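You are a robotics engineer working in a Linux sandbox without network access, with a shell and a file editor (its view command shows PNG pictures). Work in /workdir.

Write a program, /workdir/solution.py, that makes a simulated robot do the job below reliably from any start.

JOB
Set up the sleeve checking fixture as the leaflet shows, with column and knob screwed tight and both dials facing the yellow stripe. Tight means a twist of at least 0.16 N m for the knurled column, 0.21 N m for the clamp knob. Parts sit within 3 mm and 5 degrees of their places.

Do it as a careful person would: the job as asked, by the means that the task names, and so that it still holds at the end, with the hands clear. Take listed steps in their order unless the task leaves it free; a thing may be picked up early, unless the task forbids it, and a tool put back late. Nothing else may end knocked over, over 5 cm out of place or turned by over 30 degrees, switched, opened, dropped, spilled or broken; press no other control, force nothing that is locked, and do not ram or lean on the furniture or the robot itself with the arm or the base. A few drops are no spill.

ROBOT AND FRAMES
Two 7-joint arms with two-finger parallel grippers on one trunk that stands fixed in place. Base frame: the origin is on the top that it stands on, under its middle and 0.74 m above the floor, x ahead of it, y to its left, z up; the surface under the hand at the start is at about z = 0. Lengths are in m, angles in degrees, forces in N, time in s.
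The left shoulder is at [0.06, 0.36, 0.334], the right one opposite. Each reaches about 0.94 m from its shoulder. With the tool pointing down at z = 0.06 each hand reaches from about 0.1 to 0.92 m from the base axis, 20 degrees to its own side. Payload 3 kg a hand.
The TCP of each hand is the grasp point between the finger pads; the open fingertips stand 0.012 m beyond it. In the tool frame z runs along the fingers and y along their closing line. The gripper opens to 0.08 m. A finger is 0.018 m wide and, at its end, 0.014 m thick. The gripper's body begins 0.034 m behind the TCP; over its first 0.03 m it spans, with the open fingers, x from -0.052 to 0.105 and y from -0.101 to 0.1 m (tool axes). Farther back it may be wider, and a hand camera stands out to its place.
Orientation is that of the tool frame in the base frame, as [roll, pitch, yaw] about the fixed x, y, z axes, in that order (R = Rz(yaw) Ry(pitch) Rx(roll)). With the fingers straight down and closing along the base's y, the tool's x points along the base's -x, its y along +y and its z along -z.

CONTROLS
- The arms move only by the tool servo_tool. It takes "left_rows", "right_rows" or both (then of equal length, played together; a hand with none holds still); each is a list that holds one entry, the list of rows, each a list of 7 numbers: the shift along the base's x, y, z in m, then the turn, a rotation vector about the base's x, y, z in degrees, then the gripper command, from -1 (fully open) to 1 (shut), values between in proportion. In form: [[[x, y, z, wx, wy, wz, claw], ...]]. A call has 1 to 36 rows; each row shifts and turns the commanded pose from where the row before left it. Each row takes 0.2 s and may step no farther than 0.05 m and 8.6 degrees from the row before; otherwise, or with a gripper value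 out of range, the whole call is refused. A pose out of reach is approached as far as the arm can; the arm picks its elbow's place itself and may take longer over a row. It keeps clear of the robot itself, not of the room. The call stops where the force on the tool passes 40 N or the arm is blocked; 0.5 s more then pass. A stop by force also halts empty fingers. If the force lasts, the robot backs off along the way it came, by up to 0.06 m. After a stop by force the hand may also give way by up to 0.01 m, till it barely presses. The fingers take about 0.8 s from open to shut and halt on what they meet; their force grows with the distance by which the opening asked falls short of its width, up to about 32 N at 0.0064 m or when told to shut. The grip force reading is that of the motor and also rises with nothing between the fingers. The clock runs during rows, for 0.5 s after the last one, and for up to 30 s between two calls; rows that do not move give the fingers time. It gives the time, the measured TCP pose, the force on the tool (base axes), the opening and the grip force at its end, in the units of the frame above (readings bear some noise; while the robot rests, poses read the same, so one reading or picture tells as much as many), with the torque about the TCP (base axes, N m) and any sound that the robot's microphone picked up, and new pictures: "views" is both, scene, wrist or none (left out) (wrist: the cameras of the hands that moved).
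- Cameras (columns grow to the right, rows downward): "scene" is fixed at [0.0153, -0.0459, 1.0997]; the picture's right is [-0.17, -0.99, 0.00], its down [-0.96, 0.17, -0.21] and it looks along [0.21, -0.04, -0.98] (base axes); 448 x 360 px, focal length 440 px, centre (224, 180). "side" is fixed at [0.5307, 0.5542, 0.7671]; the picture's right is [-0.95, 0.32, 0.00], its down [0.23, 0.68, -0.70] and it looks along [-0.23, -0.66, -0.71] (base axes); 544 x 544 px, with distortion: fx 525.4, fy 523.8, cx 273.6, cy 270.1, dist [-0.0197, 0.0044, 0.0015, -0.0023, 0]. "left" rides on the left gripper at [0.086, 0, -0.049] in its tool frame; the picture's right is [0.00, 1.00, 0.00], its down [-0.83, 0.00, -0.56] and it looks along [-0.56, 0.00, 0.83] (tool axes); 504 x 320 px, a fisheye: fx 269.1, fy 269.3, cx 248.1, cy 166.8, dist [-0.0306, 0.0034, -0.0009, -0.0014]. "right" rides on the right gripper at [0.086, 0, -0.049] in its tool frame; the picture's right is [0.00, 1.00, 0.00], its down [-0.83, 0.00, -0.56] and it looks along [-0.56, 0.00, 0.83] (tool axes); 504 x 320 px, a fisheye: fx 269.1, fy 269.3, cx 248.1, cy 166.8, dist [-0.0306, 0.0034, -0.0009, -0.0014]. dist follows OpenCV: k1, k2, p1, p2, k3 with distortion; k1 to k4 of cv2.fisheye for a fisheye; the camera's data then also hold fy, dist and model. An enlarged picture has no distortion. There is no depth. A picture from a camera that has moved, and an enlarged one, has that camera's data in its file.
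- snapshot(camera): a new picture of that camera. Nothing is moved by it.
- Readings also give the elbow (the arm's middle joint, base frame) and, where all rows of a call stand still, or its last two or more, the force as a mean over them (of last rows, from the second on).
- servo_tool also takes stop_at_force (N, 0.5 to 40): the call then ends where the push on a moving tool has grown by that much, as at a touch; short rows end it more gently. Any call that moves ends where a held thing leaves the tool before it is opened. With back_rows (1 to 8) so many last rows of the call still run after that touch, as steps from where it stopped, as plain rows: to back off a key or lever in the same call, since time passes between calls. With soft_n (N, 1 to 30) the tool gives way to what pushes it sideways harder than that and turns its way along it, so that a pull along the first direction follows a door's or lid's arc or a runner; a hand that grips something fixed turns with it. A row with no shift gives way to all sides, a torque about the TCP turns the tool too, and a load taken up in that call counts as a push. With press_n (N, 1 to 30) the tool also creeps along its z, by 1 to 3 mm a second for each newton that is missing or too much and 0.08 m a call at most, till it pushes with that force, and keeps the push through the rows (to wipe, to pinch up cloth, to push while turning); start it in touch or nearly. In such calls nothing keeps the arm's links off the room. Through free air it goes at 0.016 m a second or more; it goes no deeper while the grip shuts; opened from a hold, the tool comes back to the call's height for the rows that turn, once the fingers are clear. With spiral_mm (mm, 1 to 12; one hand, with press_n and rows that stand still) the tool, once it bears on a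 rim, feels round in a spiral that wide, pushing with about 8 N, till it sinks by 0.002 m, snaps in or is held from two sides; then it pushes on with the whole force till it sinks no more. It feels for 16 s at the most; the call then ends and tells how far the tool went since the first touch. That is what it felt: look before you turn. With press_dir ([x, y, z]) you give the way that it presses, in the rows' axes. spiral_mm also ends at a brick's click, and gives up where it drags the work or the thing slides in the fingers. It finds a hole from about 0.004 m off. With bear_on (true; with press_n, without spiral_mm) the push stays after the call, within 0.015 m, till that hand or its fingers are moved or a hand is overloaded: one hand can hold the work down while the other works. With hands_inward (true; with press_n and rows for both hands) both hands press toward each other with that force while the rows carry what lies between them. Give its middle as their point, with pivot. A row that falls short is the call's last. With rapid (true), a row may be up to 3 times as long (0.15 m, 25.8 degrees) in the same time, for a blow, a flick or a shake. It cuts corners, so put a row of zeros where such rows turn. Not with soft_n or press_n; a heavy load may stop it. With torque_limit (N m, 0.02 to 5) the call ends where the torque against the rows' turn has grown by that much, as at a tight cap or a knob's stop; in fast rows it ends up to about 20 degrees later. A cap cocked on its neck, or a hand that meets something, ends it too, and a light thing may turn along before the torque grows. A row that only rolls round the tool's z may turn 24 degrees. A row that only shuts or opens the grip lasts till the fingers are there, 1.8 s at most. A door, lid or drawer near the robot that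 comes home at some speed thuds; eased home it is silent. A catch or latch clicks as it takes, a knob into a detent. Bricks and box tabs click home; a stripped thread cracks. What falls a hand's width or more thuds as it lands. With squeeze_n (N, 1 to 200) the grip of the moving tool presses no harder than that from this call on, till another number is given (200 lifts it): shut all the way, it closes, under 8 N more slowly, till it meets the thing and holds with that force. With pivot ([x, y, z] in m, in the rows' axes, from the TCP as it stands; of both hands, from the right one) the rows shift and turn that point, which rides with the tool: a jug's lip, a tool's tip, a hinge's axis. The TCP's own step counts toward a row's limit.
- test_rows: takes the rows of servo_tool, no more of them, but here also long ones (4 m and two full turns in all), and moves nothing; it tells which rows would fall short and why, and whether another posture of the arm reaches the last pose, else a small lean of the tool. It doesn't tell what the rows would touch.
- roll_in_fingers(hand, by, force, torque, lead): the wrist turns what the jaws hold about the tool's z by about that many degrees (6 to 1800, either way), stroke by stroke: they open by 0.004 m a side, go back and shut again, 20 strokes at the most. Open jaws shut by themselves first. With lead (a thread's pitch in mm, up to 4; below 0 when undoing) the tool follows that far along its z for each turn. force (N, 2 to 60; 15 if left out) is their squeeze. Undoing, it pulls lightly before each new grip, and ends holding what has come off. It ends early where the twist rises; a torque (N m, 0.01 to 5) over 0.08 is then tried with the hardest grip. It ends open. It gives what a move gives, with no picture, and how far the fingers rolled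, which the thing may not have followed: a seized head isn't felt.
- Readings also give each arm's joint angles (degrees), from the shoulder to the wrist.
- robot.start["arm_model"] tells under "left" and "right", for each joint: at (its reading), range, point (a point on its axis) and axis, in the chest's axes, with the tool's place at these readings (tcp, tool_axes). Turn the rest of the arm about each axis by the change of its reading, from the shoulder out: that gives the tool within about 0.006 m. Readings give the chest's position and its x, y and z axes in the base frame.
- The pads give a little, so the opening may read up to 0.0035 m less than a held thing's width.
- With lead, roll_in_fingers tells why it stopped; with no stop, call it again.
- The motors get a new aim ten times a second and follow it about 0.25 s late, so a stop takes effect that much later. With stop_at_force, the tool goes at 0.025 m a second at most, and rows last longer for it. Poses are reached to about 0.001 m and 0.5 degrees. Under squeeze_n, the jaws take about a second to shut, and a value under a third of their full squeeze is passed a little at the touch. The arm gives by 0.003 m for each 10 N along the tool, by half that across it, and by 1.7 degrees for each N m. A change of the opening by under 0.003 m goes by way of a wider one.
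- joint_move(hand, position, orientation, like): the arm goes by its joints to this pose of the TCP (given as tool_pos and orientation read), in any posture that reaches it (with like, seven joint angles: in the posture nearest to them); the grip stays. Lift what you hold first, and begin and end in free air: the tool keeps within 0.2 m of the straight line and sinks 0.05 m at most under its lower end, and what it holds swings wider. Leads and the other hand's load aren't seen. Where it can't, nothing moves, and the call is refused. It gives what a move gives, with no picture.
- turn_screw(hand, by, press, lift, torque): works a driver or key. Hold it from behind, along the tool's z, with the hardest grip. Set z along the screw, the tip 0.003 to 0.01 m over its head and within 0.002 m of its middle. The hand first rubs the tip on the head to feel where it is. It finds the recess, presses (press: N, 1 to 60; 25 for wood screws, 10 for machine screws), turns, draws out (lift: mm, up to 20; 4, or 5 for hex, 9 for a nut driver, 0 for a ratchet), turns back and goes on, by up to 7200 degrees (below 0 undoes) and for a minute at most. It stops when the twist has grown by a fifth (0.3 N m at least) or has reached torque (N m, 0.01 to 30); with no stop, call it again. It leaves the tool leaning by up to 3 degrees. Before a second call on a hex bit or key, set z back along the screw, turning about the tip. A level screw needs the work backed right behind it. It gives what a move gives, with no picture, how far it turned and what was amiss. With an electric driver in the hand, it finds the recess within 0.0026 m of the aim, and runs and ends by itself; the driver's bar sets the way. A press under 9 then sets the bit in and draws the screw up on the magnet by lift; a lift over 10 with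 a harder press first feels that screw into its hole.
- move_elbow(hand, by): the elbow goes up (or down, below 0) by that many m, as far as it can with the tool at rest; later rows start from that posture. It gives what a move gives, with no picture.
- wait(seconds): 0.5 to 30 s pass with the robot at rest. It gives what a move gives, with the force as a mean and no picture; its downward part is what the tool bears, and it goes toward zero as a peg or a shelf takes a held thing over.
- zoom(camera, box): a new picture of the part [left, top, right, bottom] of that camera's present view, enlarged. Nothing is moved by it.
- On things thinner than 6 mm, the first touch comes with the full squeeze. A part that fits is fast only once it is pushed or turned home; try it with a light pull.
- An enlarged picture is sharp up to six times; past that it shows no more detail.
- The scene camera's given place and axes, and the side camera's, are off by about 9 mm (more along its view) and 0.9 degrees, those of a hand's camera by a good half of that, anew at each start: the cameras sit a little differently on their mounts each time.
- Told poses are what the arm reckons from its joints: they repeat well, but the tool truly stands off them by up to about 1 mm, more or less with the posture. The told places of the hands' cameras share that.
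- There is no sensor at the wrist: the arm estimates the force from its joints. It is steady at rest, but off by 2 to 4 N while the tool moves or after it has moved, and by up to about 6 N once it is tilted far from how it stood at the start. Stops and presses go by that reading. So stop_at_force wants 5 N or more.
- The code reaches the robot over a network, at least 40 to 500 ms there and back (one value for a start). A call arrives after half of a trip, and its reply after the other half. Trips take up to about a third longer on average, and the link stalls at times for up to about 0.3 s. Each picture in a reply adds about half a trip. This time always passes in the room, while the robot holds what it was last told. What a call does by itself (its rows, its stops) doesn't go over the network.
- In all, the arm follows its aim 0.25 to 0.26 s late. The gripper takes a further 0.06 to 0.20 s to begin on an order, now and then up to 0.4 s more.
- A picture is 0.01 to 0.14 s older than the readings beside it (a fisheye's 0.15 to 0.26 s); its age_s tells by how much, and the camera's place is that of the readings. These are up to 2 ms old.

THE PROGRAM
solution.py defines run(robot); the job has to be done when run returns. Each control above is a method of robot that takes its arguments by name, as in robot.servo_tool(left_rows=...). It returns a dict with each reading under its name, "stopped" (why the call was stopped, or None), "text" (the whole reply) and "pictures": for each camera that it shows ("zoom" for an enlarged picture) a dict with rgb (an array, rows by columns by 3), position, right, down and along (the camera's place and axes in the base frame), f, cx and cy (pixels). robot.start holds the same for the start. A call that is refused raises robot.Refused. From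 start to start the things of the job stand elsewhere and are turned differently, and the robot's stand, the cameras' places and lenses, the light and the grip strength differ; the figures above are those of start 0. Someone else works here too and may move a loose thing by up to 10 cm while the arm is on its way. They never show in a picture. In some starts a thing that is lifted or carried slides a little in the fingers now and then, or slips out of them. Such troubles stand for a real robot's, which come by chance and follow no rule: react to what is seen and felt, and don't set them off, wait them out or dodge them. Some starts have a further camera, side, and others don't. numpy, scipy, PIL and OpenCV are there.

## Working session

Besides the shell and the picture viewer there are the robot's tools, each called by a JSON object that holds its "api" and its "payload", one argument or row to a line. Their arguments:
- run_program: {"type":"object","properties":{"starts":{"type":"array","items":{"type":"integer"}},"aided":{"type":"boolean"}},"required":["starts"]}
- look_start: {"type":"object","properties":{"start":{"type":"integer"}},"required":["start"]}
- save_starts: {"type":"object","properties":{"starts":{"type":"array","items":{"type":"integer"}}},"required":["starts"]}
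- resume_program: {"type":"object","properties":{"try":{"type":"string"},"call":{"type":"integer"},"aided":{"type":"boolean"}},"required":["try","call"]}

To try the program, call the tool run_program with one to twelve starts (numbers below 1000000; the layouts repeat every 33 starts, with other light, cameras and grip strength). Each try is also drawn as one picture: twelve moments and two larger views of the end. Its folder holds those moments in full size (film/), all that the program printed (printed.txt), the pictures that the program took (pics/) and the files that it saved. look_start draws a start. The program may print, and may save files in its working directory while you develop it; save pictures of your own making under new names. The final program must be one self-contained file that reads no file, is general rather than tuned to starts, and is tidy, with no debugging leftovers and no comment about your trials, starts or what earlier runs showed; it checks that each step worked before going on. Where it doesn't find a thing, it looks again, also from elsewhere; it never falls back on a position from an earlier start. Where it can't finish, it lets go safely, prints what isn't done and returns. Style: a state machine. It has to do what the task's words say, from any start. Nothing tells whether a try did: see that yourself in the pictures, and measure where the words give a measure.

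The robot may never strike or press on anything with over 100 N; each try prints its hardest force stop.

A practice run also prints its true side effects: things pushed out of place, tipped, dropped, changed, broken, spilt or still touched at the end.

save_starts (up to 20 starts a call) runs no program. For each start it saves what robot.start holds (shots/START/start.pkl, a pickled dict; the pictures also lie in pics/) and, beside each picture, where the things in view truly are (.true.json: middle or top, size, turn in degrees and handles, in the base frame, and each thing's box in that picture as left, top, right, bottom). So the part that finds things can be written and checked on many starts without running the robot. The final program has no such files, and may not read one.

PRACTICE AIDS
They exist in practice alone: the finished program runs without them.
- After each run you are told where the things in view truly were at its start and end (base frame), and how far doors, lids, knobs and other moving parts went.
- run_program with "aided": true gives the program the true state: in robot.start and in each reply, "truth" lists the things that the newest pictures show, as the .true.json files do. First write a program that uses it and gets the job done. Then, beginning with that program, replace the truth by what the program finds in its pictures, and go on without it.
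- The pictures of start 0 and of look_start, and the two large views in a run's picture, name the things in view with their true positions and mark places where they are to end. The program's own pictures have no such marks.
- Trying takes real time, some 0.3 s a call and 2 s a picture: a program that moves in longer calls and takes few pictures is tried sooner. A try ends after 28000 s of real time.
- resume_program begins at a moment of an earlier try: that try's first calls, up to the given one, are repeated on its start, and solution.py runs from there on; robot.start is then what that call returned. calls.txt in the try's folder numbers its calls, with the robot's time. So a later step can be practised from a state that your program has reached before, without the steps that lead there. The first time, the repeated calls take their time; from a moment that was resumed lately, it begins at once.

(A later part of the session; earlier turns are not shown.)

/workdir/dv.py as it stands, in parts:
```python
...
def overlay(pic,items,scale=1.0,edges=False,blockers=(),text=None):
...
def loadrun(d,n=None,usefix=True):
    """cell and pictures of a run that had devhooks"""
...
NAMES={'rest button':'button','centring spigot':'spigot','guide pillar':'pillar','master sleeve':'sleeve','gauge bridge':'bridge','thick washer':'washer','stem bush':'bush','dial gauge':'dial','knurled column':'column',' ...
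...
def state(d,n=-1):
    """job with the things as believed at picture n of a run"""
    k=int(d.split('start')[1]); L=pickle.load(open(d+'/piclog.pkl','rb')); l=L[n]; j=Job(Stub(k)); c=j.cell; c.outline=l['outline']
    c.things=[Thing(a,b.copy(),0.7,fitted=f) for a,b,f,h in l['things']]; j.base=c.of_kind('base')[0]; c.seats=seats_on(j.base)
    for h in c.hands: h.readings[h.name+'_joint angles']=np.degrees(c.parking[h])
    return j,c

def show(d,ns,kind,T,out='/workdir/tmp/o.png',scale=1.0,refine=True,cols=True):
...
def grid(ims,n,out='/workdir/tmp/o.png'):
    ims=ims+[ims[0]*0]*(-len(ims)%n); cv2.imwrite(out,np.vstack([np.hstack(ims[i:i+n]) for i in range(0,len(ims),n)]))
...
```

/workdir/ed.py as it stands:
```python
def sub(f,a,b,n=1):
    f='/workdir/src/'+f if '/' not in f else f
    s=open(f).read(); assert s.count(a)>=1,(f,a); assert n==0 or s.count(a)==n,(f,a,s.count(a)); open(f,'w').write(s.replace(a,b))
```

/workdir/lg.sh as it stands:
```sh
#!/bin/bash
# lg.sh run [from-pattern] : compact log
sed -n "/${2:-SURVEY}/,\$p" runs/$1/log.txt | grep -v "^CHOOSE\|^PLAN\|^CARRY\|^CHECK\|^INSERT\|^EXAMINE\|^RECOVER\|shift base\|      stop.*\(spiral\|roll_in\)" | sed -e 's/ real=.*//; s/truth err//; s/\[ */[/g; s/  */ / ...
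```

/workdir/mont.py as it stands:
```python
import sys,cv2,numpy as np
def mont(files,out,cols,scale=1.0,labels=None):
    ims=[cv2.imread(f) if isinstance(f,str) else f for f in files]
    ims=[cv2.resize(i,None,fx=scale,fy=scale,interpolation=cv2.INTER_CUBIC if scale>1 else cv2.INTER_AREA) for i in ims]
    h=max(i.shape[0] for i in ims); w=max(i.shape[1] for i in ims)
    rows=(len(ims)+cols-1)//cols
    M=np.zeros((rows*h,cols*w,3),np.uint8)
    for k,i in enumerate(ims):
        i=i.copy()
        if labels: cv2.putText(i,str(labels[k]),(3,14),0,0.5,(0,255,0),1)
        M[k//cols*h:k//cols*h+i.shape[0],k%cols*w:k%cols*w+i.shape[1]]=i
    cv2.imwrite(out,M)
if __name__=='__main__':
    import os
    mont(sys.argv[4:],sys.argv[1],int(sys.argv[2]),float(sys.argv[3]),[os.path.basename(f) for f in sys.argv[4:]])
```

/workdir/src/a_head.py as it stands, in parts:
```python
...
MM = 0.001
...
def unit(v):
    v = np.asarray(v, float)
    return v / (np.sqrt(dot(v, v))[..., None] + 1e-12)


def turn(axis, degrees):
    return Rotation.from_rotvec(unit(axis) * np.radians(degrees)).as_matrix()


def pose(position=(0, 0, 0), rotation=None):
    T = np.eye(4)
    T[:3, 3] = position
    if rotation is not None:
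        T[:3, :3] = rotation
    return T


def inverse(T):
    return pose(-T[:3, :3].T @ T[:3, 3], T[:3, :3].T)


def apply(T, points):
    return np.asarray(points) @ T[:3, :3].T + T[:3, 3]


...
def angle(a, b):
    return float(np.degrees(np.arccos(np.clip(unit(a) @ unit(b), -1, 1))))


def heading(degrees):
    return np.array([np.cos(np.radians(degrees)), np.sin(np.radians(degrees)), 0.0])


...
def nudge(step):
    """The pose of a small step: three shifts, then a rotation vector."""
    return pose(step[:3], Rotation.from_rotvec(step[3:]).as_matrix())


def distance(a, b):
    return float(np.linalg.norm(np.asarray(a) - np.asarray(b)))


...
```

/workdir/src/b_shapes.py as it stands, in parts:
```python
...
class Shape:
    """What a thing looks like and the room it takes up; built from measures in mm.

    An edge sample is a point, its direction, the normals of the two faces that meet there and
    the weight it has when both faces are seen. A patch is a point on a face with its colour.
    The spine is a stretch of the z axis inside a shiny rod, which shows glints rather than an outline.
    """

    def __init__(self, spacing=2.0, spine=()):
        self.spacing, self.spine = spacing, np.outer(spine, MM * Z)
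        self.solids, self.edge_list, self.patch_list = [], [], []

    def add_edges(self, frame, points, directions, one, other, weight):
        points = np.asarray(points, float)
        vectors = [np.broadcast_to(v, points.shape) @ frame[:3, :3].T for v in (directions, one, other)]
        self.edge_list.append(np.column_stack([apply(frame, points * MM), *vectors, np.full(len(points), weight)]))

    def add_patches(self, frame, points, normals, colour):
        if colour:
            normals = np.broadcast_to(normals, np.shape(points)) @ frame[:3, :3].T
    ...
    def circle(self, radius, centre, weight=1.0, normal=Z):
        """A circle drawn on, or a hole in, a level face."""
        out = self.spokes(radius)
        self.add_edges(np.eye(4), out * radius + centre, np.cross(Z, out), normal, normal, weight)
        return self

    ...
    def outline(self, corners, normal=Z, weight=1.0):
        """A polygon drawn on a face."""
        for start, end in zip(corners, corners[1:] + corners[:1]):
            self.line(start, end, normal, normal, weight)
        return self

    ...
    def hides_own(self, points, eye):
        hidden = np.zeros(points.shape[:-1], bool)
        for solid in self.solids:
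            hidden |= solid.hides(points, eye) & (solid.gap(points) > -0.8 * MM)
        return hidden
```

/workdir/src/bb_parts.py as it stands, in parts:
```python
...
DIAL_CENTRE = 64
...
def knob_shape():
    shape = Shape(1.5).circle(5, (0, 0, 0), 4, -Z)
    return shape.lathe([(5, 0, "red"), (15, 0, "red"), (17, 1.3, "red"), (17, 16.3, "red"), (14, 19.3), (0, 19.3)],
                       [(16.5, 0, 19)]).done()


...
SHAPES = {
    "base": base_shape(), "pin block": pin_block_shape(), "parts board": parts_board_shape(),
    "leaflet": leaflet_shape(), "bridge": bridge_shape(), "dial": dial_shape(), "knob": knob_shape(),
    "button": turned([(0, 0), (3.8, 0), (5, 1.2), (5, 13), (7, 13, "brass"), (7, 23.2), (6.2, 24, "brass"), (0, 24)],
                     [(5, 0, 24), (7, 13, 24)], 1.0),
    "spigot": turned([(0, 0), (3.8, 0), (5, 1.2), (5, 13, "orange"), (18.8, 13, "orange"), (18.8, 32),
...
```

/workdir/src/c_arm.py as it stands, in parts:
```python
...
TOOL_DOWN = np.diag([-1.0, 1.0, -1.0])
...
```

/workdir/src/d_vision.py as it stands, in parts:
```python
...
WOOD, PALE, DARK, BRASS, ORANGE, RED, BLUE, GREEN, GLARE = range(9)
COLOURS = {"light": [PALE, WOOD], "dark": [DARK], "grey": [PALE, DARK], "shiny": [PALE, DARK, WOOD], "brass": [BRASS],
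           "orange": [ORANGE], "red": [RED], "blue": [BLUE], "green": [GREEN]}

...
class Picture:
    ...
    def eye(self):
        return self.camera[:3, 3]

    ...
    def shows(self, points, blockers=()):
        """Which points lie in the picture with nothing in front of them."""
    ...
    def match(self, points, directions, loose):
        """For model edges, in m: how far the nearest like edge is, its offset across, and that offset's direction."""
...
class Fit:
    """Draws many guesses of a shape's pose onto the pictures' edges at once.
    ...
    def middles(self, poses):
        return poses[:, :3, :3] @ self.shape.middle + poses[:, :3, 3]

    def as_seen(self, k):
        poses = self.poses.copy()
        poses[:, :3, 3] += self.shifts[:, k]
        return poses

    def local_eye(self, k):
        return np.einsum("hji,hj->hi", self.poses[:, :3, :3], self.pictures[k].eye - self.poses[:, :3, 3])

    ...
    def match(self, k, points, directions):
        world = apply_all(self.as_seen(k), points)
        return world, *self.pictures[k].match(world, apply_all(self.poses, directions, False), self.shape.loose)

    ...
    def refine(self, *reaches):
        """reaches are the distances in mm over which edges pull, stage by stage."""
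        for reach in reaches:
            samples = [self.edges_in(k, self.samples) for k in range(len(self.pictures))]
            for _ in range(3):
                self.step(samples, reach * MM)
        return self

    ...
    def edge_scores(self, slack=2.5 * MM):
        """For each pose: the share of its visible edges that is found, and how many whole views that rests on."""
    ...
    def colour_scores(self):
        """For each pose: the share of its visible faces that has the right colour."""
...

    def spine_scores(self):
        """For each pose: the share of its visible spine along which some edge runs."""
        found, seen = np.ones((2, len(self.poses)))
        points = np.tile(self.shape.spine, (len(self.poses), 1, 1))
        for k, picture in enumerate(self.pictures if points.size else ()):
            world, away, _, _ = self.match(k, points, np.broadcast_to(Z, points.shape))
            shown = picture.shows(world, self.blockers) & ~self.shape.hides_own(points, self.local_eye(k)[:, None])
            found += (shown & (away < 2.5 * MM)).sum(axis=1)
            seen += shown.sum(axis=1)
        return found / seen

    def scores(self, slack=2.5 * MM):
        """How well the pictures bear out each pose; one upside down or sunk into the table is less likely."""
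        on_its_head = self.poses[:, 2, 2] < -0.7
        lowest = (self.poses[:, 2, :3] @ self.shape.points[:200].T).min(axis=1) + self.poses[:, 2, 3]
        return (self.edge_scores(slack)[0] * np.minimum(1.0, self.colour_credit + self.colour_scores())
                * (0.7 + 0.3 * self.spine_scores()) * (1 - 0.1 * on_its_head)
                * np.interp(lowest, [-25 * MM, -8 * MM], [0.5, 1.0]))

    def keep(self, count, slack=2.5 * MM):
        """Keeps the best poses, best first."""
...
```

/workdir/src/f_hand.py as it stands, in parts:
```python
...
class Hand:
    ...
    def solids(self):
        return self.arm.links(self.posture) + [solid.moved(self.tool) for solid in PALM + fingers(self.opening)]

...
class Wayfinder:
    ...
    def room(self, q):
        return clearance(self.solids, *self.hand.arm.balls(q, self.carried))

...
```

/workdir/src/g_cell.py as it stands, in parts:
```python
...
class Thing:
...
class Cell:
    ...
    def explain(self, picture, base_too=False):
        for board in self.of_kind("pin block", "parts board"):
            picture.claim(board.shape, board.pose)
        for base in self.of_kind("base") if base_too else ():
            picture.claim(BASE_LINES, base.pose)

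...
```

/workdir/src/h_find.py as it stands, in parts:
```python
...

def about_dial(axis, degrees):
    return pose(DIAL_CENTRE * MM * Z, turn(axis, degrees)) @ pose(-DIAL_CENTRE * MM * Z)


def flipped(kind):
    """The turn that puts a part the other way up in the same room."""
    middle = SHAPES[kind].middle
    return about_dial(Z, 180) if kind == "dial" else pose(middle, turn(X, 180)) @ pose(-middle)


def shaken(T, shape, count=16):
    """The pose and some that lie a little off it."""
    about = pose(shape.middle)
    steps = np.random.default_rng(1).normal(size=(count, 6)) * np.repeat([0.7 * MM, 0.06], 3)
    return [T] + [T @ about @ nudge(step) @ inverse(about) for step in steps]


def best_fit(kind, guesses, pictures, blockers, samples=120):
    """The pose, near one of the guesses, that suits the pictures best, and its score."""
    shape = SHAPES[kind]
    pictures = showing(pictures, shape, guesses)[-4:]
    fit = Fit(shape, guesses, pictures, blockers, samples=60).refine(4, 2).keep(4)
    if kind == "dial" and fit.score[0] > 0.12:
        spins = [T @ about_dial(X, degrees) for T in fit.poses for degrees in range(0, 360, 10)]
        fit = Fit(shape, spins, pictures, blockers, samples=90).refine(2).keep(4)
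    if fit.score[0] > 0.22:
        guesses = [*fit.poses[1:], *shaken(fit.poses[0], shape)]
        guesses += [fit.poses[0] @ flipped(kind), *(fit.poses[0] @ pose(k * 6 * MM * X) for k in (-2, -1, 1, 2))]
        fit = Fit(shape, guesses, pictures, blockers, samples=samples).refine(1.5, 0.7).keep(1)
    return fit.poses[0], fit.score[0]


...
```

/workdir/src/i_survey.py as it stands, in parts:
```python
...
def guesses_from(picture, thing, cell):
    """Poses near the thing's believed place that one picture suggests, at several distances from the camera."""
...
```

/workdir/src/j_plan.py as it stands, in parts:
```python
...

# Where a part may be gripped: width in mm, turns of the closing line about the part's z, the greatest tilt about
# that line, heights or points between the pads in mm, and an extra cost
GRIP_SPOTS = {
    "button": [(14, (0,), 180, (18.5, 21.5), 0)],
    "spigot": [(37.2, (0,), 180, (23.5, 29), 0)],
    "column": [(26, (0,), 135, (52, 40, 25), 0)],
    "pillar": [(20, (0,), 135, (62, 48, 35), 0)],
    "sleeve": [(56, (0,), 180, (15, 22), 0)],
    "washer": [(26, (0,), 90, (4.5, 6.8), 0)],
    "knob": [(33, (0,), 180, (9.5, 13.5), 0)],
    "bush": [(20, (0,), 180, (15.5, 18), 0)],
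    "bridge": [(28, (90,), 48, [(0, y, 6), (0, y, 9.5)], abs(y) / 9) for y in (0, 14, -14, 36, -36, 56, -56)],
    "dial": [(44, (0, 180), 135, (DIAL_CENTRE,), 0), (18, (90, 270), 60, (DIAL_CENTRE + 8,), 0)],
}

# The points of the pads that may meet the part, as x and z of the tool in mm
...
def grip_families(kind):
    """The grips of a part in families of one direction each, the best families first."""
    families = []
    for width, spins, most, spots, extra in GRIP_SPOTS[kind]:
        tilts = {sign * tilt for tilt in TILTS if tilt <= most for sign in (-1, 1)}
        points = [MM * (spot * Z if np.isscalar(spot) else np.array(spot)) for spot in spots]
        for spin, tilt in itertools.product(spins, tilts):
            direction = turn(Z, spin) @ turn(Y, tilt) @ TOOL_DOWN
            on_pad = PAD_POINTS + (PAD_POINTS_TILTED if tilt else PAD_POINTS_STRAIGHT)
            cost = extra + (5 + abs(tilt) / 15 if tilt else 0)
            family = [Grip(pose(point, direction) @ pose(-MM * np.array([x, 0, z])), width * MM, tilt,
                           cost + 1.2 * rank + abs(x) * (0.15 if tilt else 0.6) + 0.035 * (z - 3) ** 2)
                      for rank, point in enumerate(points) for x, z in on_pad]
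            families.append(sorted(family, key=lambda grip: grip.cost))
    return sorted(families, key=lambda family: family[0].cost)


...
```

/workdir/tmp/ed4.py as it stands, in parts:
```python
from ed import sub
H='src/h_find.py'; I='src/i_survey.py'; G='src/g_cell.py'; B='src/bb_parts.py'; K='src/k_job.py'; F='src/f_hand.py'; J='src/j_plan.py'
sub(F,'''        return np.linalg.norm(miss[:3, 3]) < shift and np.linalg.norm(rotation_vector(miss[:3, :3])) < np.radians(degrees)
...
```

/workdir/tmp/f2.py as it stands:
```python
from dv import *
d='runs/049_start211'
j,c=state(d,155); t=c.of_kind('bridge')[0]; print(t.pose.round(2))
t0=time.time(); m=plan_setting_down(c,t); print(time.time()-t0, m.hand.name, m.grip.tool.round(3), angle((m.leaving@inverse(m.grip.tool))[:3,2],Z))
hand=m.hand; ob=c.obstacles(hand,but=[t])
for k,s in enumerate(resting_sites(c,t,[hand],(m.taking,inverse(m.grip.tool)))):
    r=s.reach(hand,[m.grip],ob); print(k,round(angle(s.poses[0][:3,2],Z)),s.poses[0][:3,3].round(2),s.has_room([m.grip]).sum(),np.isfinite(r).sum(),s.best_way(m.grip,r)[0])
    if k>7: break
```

View /workdir/tmp/o.png

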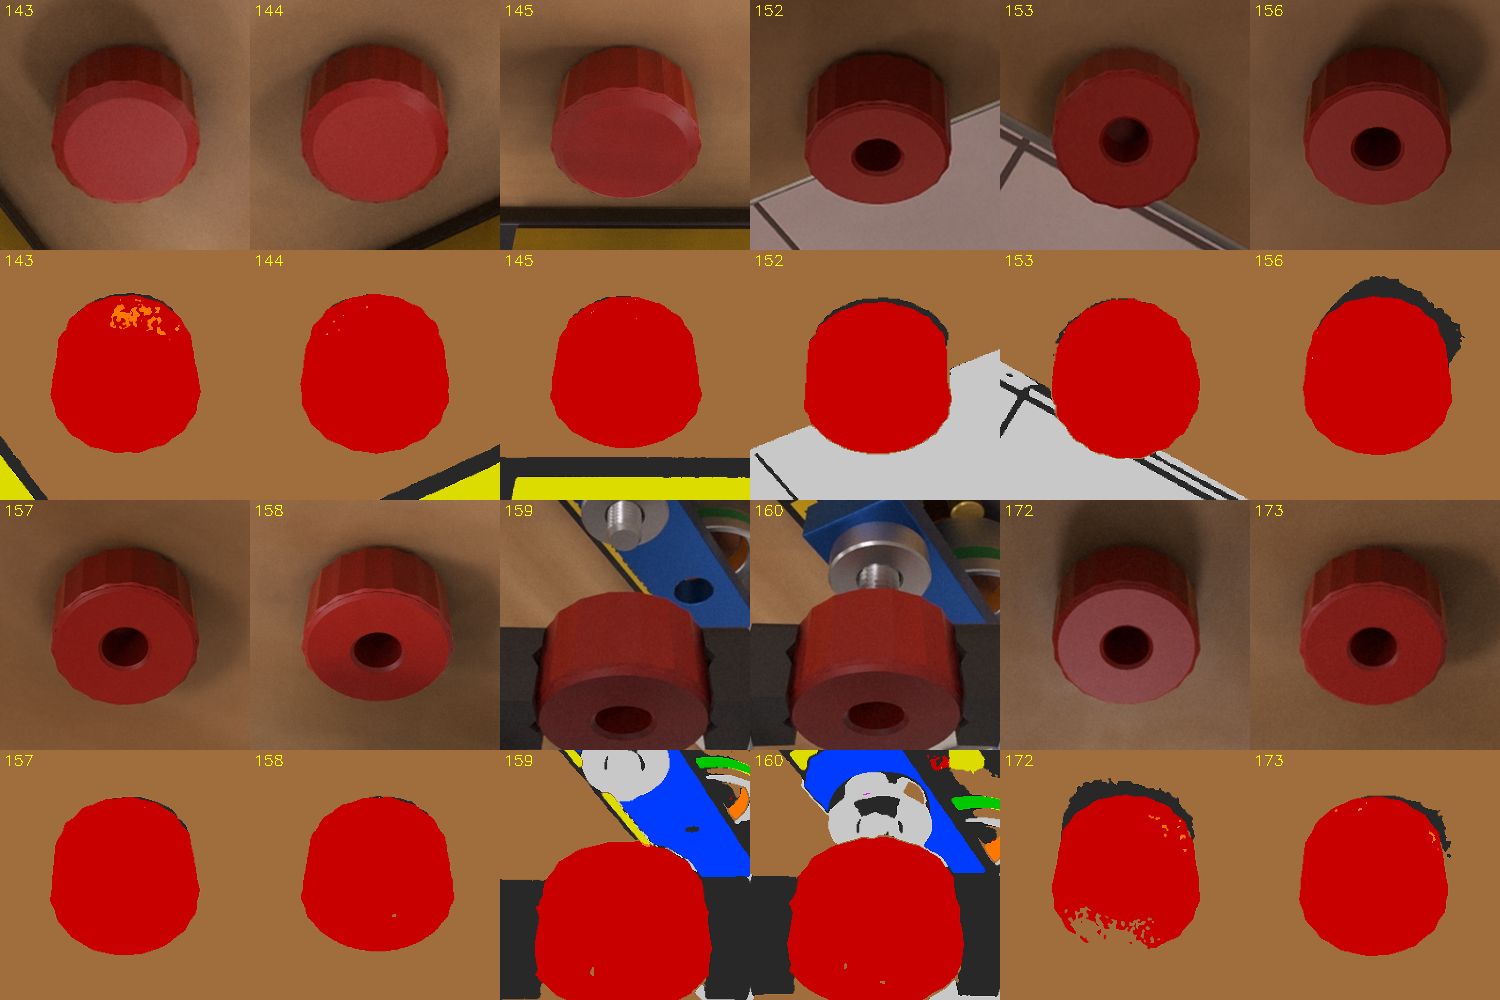

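```bash
cd /workdir && export PYTHONPATH=.:$PYTHONPATH OMP_NUM_THREADS=1 OPENBLAS_NUM_THREADS=1 && cat > tmp/ed5.py <<'E'
from ed import sub
H='src/h_find.py'; I='src/i_survey.py'; G='src/g_cell.py'; B='src/bb_parts.py'; K='src/k_job.py'; F='src/f_hand.py'; J='src/j_plan.py'; S='src/b_shapes.py'; V='src/d_vision.py'
sub(S,'''    The spine is a stretch of the z axis inside a shiny rod, which shows glints rather than an outline.
    """

    def __init__(self, spacing=2.0, spine=()):
        self.spacing, self.spine = spacing, np.outer(spine, MM * Z)
''','''    The spine is a stretch of the z axis inside a shiny rod, which shows glints rather than an outline.
    The blank is a ring about the z axis along which no edge may show.
    """

    def __init__(self, spacing=2.0, spine=(), blank=()):
        self.spacing, self.spine, self.blank = spacing, np.outer(spine, MM * Z), MM * np.reshape(blank, (-1, 3))
''')
sub(B,'''    shape = Shape(1.5).circle(5, (0, 0, 0), 4, -Z)
''','''    """Little but the hole in its underside tells which way up it is."""
    shape = Shape(1.5, blank=[5 * heading(degrees) + 19.3 * Z for degrees in range(0, 360, 20)])
    shape.circle(5, (0, 0, 0), 4, -Z)
''')
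sub(V,'''    def spine_scores(self):
        """For each pose: the share of its visible spine along which some edge runs."""
        found, seen = np.ones((2, len(self.poses)))
        points = np.tile(self.shape.spine, (len(self.poses), 1, 1))
        for k, picture in enumerate(self.pictures if points.size else ()):
            world, away, _, _ = self.match(k, points, np.broadcast_to(Z, points.shape))
            shown = picture.shows(world, self.blockers) & ~self.shape.hides_own(points, self.local_eye(k)[:, None])
            found += (shown & (away < 2.5 * MM)).sum(axis=1)
            seen += shown.sum(axis=1)
        return found / seen
''','''    def line_scores(self, points, directions, reach, edged):
        """For each pose: the share of a visible line that has an edge within reach or, if not edged, has none."""
        right, seen = np.ones((2, len(self.poses)))
        points = np.tile(points, (len(self.poses), 1, 1))
        for k, picture in enumerate(self.pictures if points.size else ()):
            world, away, _, _ = self.match(k, points, np.broadcast_to(directions, points.shape))
            shown = picture.shows(world, self.blockers) & ~self.shape.hides_own(points, self.local_eye(k)[:, None])
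            right += (shown & ((away < reach) == edged)).sum(axis=1)
            seen += shown.sum(axis=1)
        return right / seen
''')
sub(V,'''        lowest = (self.poses[:, 2, :3] @ self.shape.points[:200].T).min(axis=1) + self.poses[:, 2, 3]
        return (self.edge_scores(slack)[0] * np.minimum(1.0, self.colour_credit + self.colour_scores())
                * (0.7 + 0.3 * self.spine_scores()) * (1 - 0.1 * on_its_head)
''','''        lowest = (self.poses[:, 2, :3] @ self.shape.points[:200].T).min(axis=1) + self.poses[:, 2, 3]
        spine = self.line_scores(self.shape.spine, Z, 2.5 * MM, True)
        blank = self.line_scores(self.shape.blank, unit(np.cross(Z, self.shape.blank)), 1.5 * MM, False)
        return (self.edge_scores(slack)[0] * np.minimum(1.0, self.colour_credit + self.colour_scores())
                * (0.7 + 0.3 * spine) * np.minimum(1.0, 0.6 + 0.5 * blank) * (1 - 0.1 * on_its_head)
''')
sub(H,'''def about_dial(axis, degrees):
    return pose(DIAL_CENTRE * MM * Z, turn(axis, degrees)) @ pose(-DIAL_CENTRE * MM * Z)


def flipped(kind):
    """The turn that puts a part the other way up in the same room."""
    middle = SHAPES[kind].middle
    return about_dial(Z, 180) if kind == "dial" else pose(middle, turn(X, 180)) @ pose(-middle)
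''','''def about(point, axis, degrees):
    return pose(point, turn(axis, degrees)) @ pose(-point)


def about_dial(axis, degrees):
    return about(DIAL_CENTRE * MM * Z, axis, degrees)


def flipped(kind):
    """The turn that puts a part the other way up in the same room."""
    return about_dial(Z, 180) if kind == "dial" else about(SHAPES[kind].middle, X, 180)


# Turns after which a part looks much the same
ROLLS = {"dial": [about_dial(X, degrees) for degrees in range(0, 360, 10)],
         "bridge": [about(SHAPES["bridge"].middle, Y, degrees) for degrees in range(0, 180, 15)]}
''')
sub(H,'''    about = pose(shape.middle)
    steps = np.random.default_rng(1).normal(size=(count, 6)) * np.repeat([0.7 * MM, 0.06], 3)
    return [T] + [T @ about @ nudge(step) @ inverse(about) for step in steps]
''','''    steps = np.random.default_rng(1).normal(size=(count, 6)) * np.repeat([0.7 * MM, 0.06], 3)
    return [T] + [T @ pose(shape.middle) @ nudge(step) @ pose(-shape.middle) for step in steps]
''')
sub(H,'''    if kind == "dial" and fit.score[0] > 0.12:
        spins = [T @ about_dial(X, degrees) for T in fit.poses for degrees in range(0, 360, 10)]
        fit = Fit(shape, spins, pictures, blockers, samples=90).refine(2).keep(4)
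''','''    if kind in ROLLS and fit.score[0] > 0.12:
        guesses = [T @ roll for T in fit.poses for roll in ROLLS[kind]]
        fit = Fit(shape, guesses, pictures, blockers, samples=90).refine(*(4, 2)[kind == "dial":]).keep(4)
''')
sub(J,'''# Where a part may be gripped: width in mm, turns of the closing line about the part's z, the greatest tilt about
# that line, heights or points between the pads in mm, and an extra cost
GRIP_SPOTS = {
    "button": [(14, (0,), 180, (18.5, 21.5), 0)],
    "spigot": [(37.2, (0,), 180, (23.5, 29), 0)],
    "column": [(26, (0,), 135, (52, 40, 25), 0)],
    "pillar": [(20, (0,), 135, (62, 48, 35), 0)],
    "sleeve": [(56, (0,), 180, (15, 22), 0)],
    "washer": [(26, (0,), 90, (4.5, 6.8), 0)],
    "knob": [(33, (0,), 180, (9.5, 13.5), 0)],
    "bush": [(20, (0,), 180, (15.5, 18), 0)],
    "bridge": [(28, (90,), 48, [(0, y, 6), (0, y, 9.5)], abs(y) / 9) for y in (0, 14, -14, 36, -36, 56, -56)],
    "dial": [(44, (0, 180), 135, (DIAL_CENTRE,), 0), (18, (90, 270), 60, (DIAL_CENTRE + 8,), 0)],
}
''','''# Where a part may be gripped: width in mm, turns of the hand from straight above, the greatest tilt about the
# closing line, heights or points between the pads in mm, and an extra cost
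FROM_ABOVE = [np.eye(3)]
GRIP_SPOTS = {
    "button": [(14, FROM_ABOVE, 180, (18.5, 21.5), 0)],
    "spigot": [(37.2, FROM_ABOVE, 180, (23.5, 29), 0)],
    "column": [(26, FROM_ABOVE, 135, (52, 40, 25), 0)],
    "pillar": [(20, FROM_ABOVE, 135, (62, 48, 35), 0)],
    "sleeve": [(56, FROM_ABOVE, 180, (15, 22), 0)],
    "washer": [(26, FROM_ABOVE, 90, (4.5, 6.8), 0)],
    "knob": [(33, FROM_ABOVE, 180, (9.5, 13.5), 0)],
    "bush": [(20, FROM_ABOVE, 180, (15.5, 18), 0)],
    "bridge": [*((28, [turn(Z, 90)], 48, [(0, y, 6), (0, y, 9.5)], abs(y) / 9) for y in (0, 14, -14, 36, -36, 56, -56)),
               (12, [turn(Y, 90) @ turn(Z, 90)], 20, [(7, y, 6) for y in (0, 12, -12, 45, -45)], 2)],
    "dial": [(44, [turn(Z, 0), turn(Z, 180)], 135, (DIAL_CENTRE,), 0),
             (18, [turn(Z, 90), turn(Z, 270)], 60, (DIAL_CENTRE + 8,), 0)],
}
''')
sub(J,'''    for width, spins, most, spots, extra in GRIP_SPOTS[kind]:''','''    for width, rotations, most, spots, extra in GRIP_SPOTS[kind]:''')
sub(J,'''        for spin, tilt in itertools.product(spins, tilts):
            direction = turn(Z, spin) @ turn(Y, tilt) @ TOOL_DOWN
''','''        for rotation, tilt in itertools.product(rotations, tilts):
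            direction = rotation @ turn(Y, tilt) @ TOOL_DOWN
''')
E
python3 tmp/ed5.py; python3 tmp/f2.py | head -12
cat > tmp/f3.py <<'E'
from dv import *
def redo(d,kind,ns,prev):
    c,pics=loadrun(d,ns); j,cc=state(d,ns[0]); L=pickle.load(open(d+'/piclog.pkl','rb'))
    for p in pics: cc.explain(p,True)
    S=SHAPES[kind]; m=pics[0].target
    th=Thing(kind,pose(m,prev)@pose(-S.middle))
    g=[*shaken(th.pose,S,6),th.pose@flipped(kind)]
    for p in pics: g+=guesses_from(p,th,cc)
    T,s=best_fit(kind,g,pics,cc.solids(),250)
    tr=min((t for t in L[ns[-1]]['truth'] if NAMES.get(t['name'])==kind),key=lambda t:distance(t['centre'],m))
    print(kind,ns,round(s,2),((apply(T,S.middle)-tr['centre'])*1e3).round(1),'tilt',round(angle(T[:3,2],Z)),'true',tr['tilt'])
for ns in ([143,144],[152,153],[156,157],[172,173],[188,189],[199,200]): redo('runs/049_start219','knob',ns,np.eye(3))
for ns in ([133,134],[135,136],[138,139],[141,142],[143,144],[148,149],[163,165],[167,168],[174,175],[126,127]): redo('runs/049_start211','bridge',ns,turn(Z,-79+90)@turn(Y,40))
E
python3 tmp/f3.py
```

```text
[[-0.02  0.44 -0.9   0.17]
 [-0.01 -0.9  -0.44  0.  ]
 [-1.    0.    0.02  0.01]
 [ 0.    0.    0.    1.  ]]
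6.645733594894409 left [[-0.    -0.    -1.     0.01 ]
 [-1.     0.     0.     0.012]
 [ 0.     1.    -0.     0.006]
 [ 0.     0.     0.     1.   ]] 60.00000000000615
0 0 [0.16 0.   0.  ] 0 0 inf
1 0 [0.54 0.52 0.  ] 0 0 inf
2 0 [0.16 0.1  0.  ] 0 0 inf
3 60 [0.53 0.52 0.01] 24 21 0.21068810166940757
knob [143, 144] 0.79 [-0.5  0.4  0.1] tilt 1 true 0
knob [152, 153] 0.62 [-0.4  0.3 -0.5] tilt 178 true 180
knob [156, 157] 0.6 [-0.1  0.2 -0.5] tilt 178 true 180
knob [172, 173] 0.62 [-0.5 -0.3 -0.3] tilt 178 true 180
knob [188, 189] 0.62 [   0.7    2.  -137.6] tilt 178 true 179
knob [199, 200] 0.62 [  -0.9    0.8 -136.4] tilt 178 true 179
bridge [133, 134] 0.59 [-3.3 -1.9 -4.1] tilt 40 true 90
bridge [135, 136] 0.6 [-4.8 -2.1 -7.1] tilt 40 true 90
bridge [138, 139] 0.59 [-3.  -0.5 -2.8] tilt 40 true 90
bridge [141, 142] 0.6 [-3.1 -1.6 -4. ] tilt 40 true 90
bridge [143, 144] 0.59 [-3.4 -1.9 -4.9] tilt 40 true 90
bridge [148, 149] 0.62 [-0.5 -1.5 -0.1] tilt 89 true 90
bridge [163, 165] 0.86 [4.7 2.3 1.3] tilt 60 true 90
bridge [167, 168] 0.6 [ 3.8  1.8 -1.6] tilt 117 true 90
bridge [174, 175] 0.86 [5.1 0.8 1.6] tilt 120 true 90
bridge [126, 127] 0.86 [ 0.2 -1.2 -0.4] tilt 0 true 0
```

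```bash
cd /workdir && export PYTHONPATH=.:$PYTHONPATH OMP_NUM_THREADS=1 OPENBLAS_NUM_THREADS=1 && cat > tmp/f4.py <<'E'
from dv import *
d='runs/049_start211'; kind='bridge'; S=SHAPES[kind]; ims=[]
L=pickle.load(open(d+'/piclog.pkl','rb'))
for ns in ([133,134],[163,165],[167,168],[174,175]):
    c,pics=loadrun(d,ns); j,cc=state(d,ns[0])
    for p in pics: cc.explain(p,True)
    tr=[t for t in L[ns[-1]]['truth'] if NAMES.get(t['name'])==kind][0]
    m=np.array(tr['centre'])+[0,-0.001,0]
    for roll in (90,60,120,40):
        g=[pose(m,turn(Z,tr['yaw']+90)@turn(Y,roll))@pose(-S.middle)]
        f=Fit(S,shaken(g[0],S,6),pics,cc.solids(),samples=250).refine(4,2,1.5,.7).keep(1)
        print(ns,roll,f.score.round(2),f.edge_scores(),f.colour_scores().round(2),round(angle(f.poses[0][:3,2],Z)),((f.middles(f.poses)[0]-m)*1e3).round(1),(f.shifts[0]*1e3).round(1).tolist(), round(apply(f.poses[0],S.skin)[:,2].min()*1e3,1))
        if roll==90: ims+=[overlay(p,[(S,f.as_seen(k)[0])],0.75,blockers=cc.solids()) for k,p in enumerate(pics)]
grid(ims,4)
E
python3 tmp/f4.py
```

```text
[133, 134] 90 [0.17] (array([0.83952092]), array([2.])) [0.01] 91 [-0.5 -0.6 -0. ] [[0.3, -0.2, -0.1], [-0.3, 0.2, 0.1]] -0.5
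[133, 134] 60 [0.17] (array([0.83992218]), array([2.])) [0.01] 91 [-0.5 -0.6 -0.1] [[0.3, -0.2, -0.1], [-0.3, 0.2, 0.1]] -0.6
[133, 134] 120 [0.53] (array([0.58392467]), array([2.])) [0.97] 139 [-2.4  0.8 -1.7] [[0.2, -0.1, -0.2], [-0.2, 0.1, 0.2]] -5.2
[133, 134] 40 [0.21] (array([0.40747507]), array([2.])) [0.39] 28 [-2.2 -1.4 -9.1] [[0.4, -0.2, -0.2], [-0.4, 0.2, 0.2]] -13.6
[163, 165] 90 [0.41] (array([0.89088082]), array([2.])) [0.26] 92 [-0.4  0.  -0. ] [[-0.1, 0.1, -0.1], [0.0, -0.1, 0.1]] -0.5
[163, 165] 60 [0.41] (array([0.89090753]), array([2.])) [0.26] 92 [-0.4  0.  -0. ] [[-0.1, 0.1, -0.1], [0.0, -0.1, 0.1]] -0.5
[163, 165] 120 [0.84] (array([0.84399726]), array([2.])) [1.] 120 [4.8 2.6 1.1] [[0.0, 0.2, -0.0], [0.0, -0.2, 0.1]] -0.6
[163, 165] 40 [0.32] (array([0.46827479]), array([2.])) [0.48] 33 [-0.4  0.1 -3.3] [[0.0, -0.1, -0.0], [-0.0, 0.1, -0.0]] -3.8
[167, 168] 90 [0.59] (array([0.89120424]), array([2.])) [0.46] 91 [-0.8  0.1 -0.2] [[0.1, -0.2, -0.0], [-0.1, 0.2, -0.0]] -0.4
[167, 168] 60 [0.59] (array([0.89128128]), array([2.])) [0.46] 91 [-0.8  0.1 -0.2] [[0.1, -0.2, 0.0], [-0.1, 0.2, -0.0]] -0.4
[167, 168] 120 [0.6] (array([0.60043903]), array([2.])) [1.] 117 [ 3.8  2.8 -1.5] [[0.0, 0.1, 0.0], [-0.0, -0.1, -0.0]] -3.0
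[167, 168] 40 [0.39] (array([0.40404316]), array([2.])) [0.77] 63 [-5.  -2.1 -1.1] [[0.4, -0.1, -0.1], [-0.4, 0.1, 0.1]] -2.4
[174, 175] 90 [0.46] (array([0.88844907]), array([2.])) [0.32] 92 [-0.6 -0.6  0.1] [[-0.2, -0.1, 0.0], [0.2, 0.1, -0.1]] -0.3
[174, 175] 60 [0.46] (array([0.88843829]), array([2.])) [0.32] 92 [-0.6 -0.6  0.1] [[-0.2, -0.1, 0.0], [0.2, 0.1, -0.1]] -0.3
[174, 175] 120 [0.85] (array([0.84835239]), array([2.])) [1.] 120 [4.7 2.1 1.3] [[-0.2, 0.1, 0.1], [0.2, -0.1, -0.0]] -0.4
[174, 175] 40 [0.33] (array([0.45356931]), array([2.])) [0.52] 33 [-1.3 -0.8 -4.3] [[-0.1, -0.3, 0.1], [0.1, 0.3, -0.1]] -7.8
```

View /workdir/tmp/o.png

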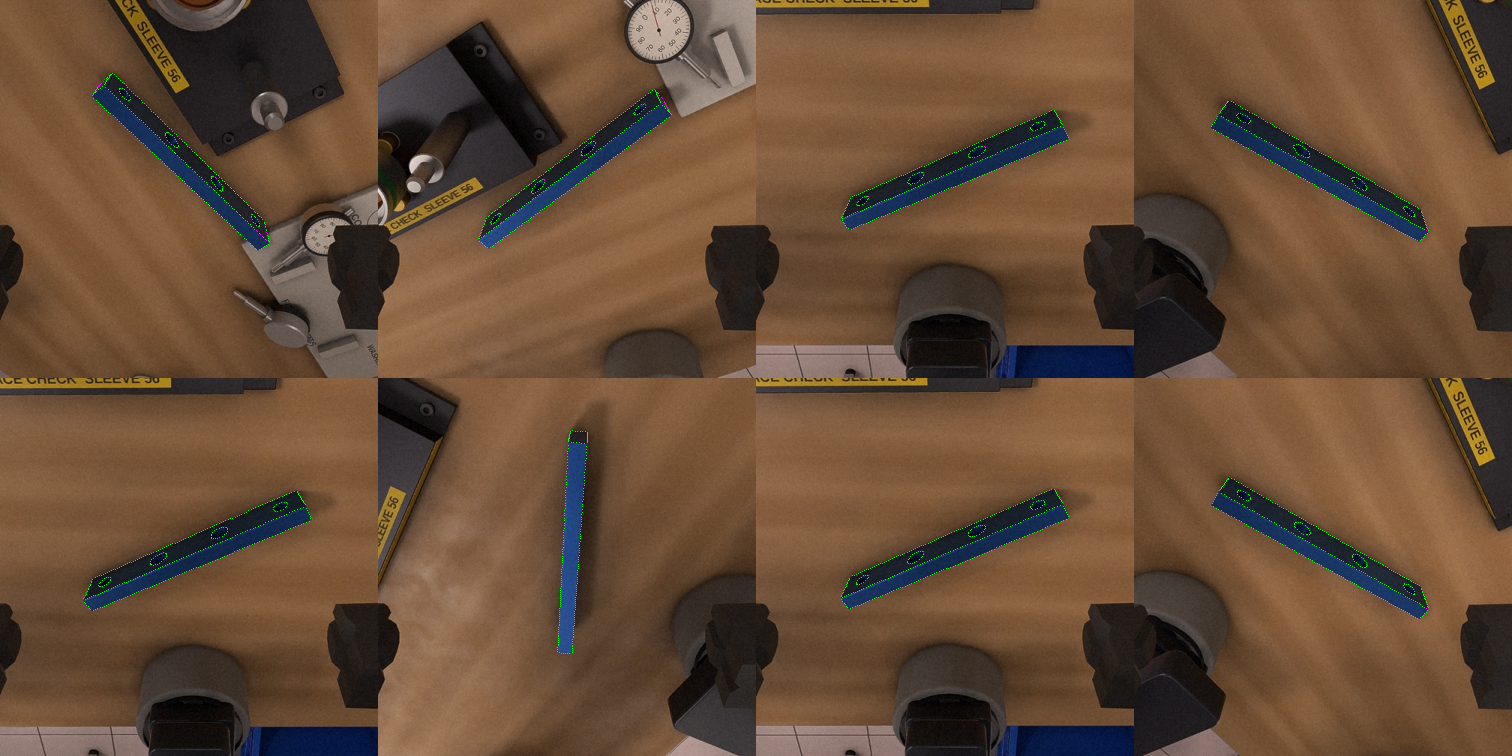

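```bash
cd /workdir && export PYTHONPATH=.:$PYTHONPATH OMP_NUM_THREADS=1 OPENBLAS_NUM_THREADS=1 && python3 - <<'E'
from ed import sub
sub('src/d_vision.py','''"blue": [BLUE],''','''"blue": [BLUE, DARK],''')
sub('src/h_find.py','''.refine(*(4, 2)[kind == "dial":]).keep(4)''','''.refine(2).keep(4)''')
E
python3 tmp/f3.py | grep bridge
for r in 201 202 204 206 207 210 212 215 220 222; do echo == $r; ./lg.sh 049_start$r SURVEY 130 | grep "DROP\|!!\|^SEARCH\|^END\|missed\|^DRAG" | grep -v "slipped" | cut -c1-70 | tr '\n' ';'; echo; done
```

```text
bridge [133, 134] 0.84 [-0.5 -1.5 -0.2] tilt 89 true 90
bridge [135, 136] 0.85 [-0.7 -1.5 -0.2] tilt 89 true 90
bridge [138, 139] 0.85 [-0.5 -1.4 -0.1] tilt 89 true 90
bridge [141, 142] 0.85 [-0.4 -1.4 -0.3] tilt 89 true 90
bridge [143, 144] 0.85 [-0.3 -1.6 -0.1] tilt 89 true 90
bridge [148, 149] 0.79 [-0.4 -1.6 -0.1] tilt 91 true 90
bridge [163, 165] 0.89 [-0.4 -1.  -0. ] tilt 92 true 90
bridge [167, 168] 0.89 [-0.8 -0.9 -0.1] tilt 91 true 90
bridge [174, 175] 0.89 [-0.6 -1.6  0.1] tilt 88 true 90
bridge [126, 127] 0.86 [ 0.2 -1.2 -0.4] tilt 0 true 0
== 201
 DROP spigot [0.188 0.581 0.177];SEARCH spigot t=695; DROP bridge [0.394 0.018 0.163];SEARCH bridge t=1226; DROP knob [0.572 -0.093 0.168];SEARCH knob t=1401; DROP dial [0.455 0.532 0.195];SEARCH dial t=1958;END 2629;
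== 202
SEARCH button t=587; DROP spigot [0.374 -0.131 0.154];SEARCH spigot t=709; DROP bridge [0.252 -0.173 0.15 ];SEARCH bridge t=1207; !! CARRY the bridge has shifted too far in the fingers; !! CARRY the bridge has shifted too far in the fingers; !! SET_DOWN the left hand was held up;SEARCH washer t=1390; DROP knob [0.405 -0.232 0.159];SEARCH knob t=1483;SEARCH knob t=1526; DROP dial [0.341 -0.498 0.161]; missed [1.3 -0.8 -22. ];SEARCH dial t=2229;END 2619;
== 204
SEARCH button t=553;SEARCH button t=667; DROP spigot [0.367 0.389 0.167];SEARCH spigot t=780; DROP bridge [0.477 -0.193 0.166];SEARCH bridge t=1206; DROP knob [0.11 -0.2 0.142];SEARCH knob t=1429; DROP dial [0.45 -0.001 0.173];SEARCH dial t=2079;END 2759;
== 206
 DROP spigot [0.307 0.511 0.152];SEARCH spigot t=656; DROP bridge [0.278 -0.081 0.199];SEARCH bridge t=1119; missed [0.2 0.7 -7.8]; !! TAKE the bridge has shifted too far in the fingers; DROP knob [0.157 -0.115 0.149];SEARCH knob t=1954; DROP dial [0.179 0.002 0.169];SEARCH dial t=2513;END 2868;
== 207
SEARCH button t=816; DROP spigot [0.415 0.408 0.154];SEARCH spigot t=1578; DROP bridge [0.31 0.003 0.151];SEARCH bridge t=2112; DROP knob [0.357 -0.362 0.153];SEARCH knob t=2285; DROP dial [0.513 0.498 0.165];SEARCH dial t=2967;END 2994;
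== 210
 DROP spigot [0.418 0.02 0.177];SEARCH spigot t=635; DROP bridge [0.292 -0.121 0.151];SEARCH bridge t=1078; DROP knob [0.359 -0.35 0.169];SEARCH knob t=1237; DROP dial [0.414 -0.265 0.179];SEARCH dial t=1847;END 2325;
== 212
 DROP spigot [0.19 0.123 0.157];SEARCH spigot t=651; DROP bridge [0.275 -0.007 0.155];SEARCH bridge t=1141; DROP knob [0.526 -0.206 0.162];SEARCH knob t=1305; DROP dial [0.405 -0.119 0.179];SEARCH dial t=1939;END 2571;
== 215
SEARCH button t=668; DROP spigot [0.4 -0.056 0.155];SEARCH spigot t=993;SEARCH column t=1187;SEARCH column t=1235; DROP bridge [0.283 -0.263 0.176];SEARCH bridge t=1667; DROP knob [0.408 -0.242 0.159];SEARCH knob t=1830; DROP dial [0.519 0.052 0.221];SEARCH dial t=2372;END 2727;
== 220
 !! CARRY the button has shifted too far in the fingers; DROP spigot [0.406 0.039 0.171];SEARCH spigot t=806; !! CARRY no free way for the right arm; !! CARRY no free way for the right arm; !! CARRY no free way for the right arm; DROP bridge [0.342 -0.283 0.203];SEARCH bridge t=1441; DROP knob [0.418 -0.13 0.146];SEARCH knob t=1595; DROP dial [0.287 -0.052 0.171];SEARCH dial t=2148;END 2613;
== 222
 DROP spigot [0.483 0.148 0.161];SEARCH spigot t=1272; DROP bridge [0.42 -0.135 0.15 ];SEARCH bridge t=1837; DROP knob [0.44 -0.044 0.148];SEARCH knob t=2018; DROP dial [0.539 0.227 0.207];SEARCH dial t=2709;END 3058;
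```

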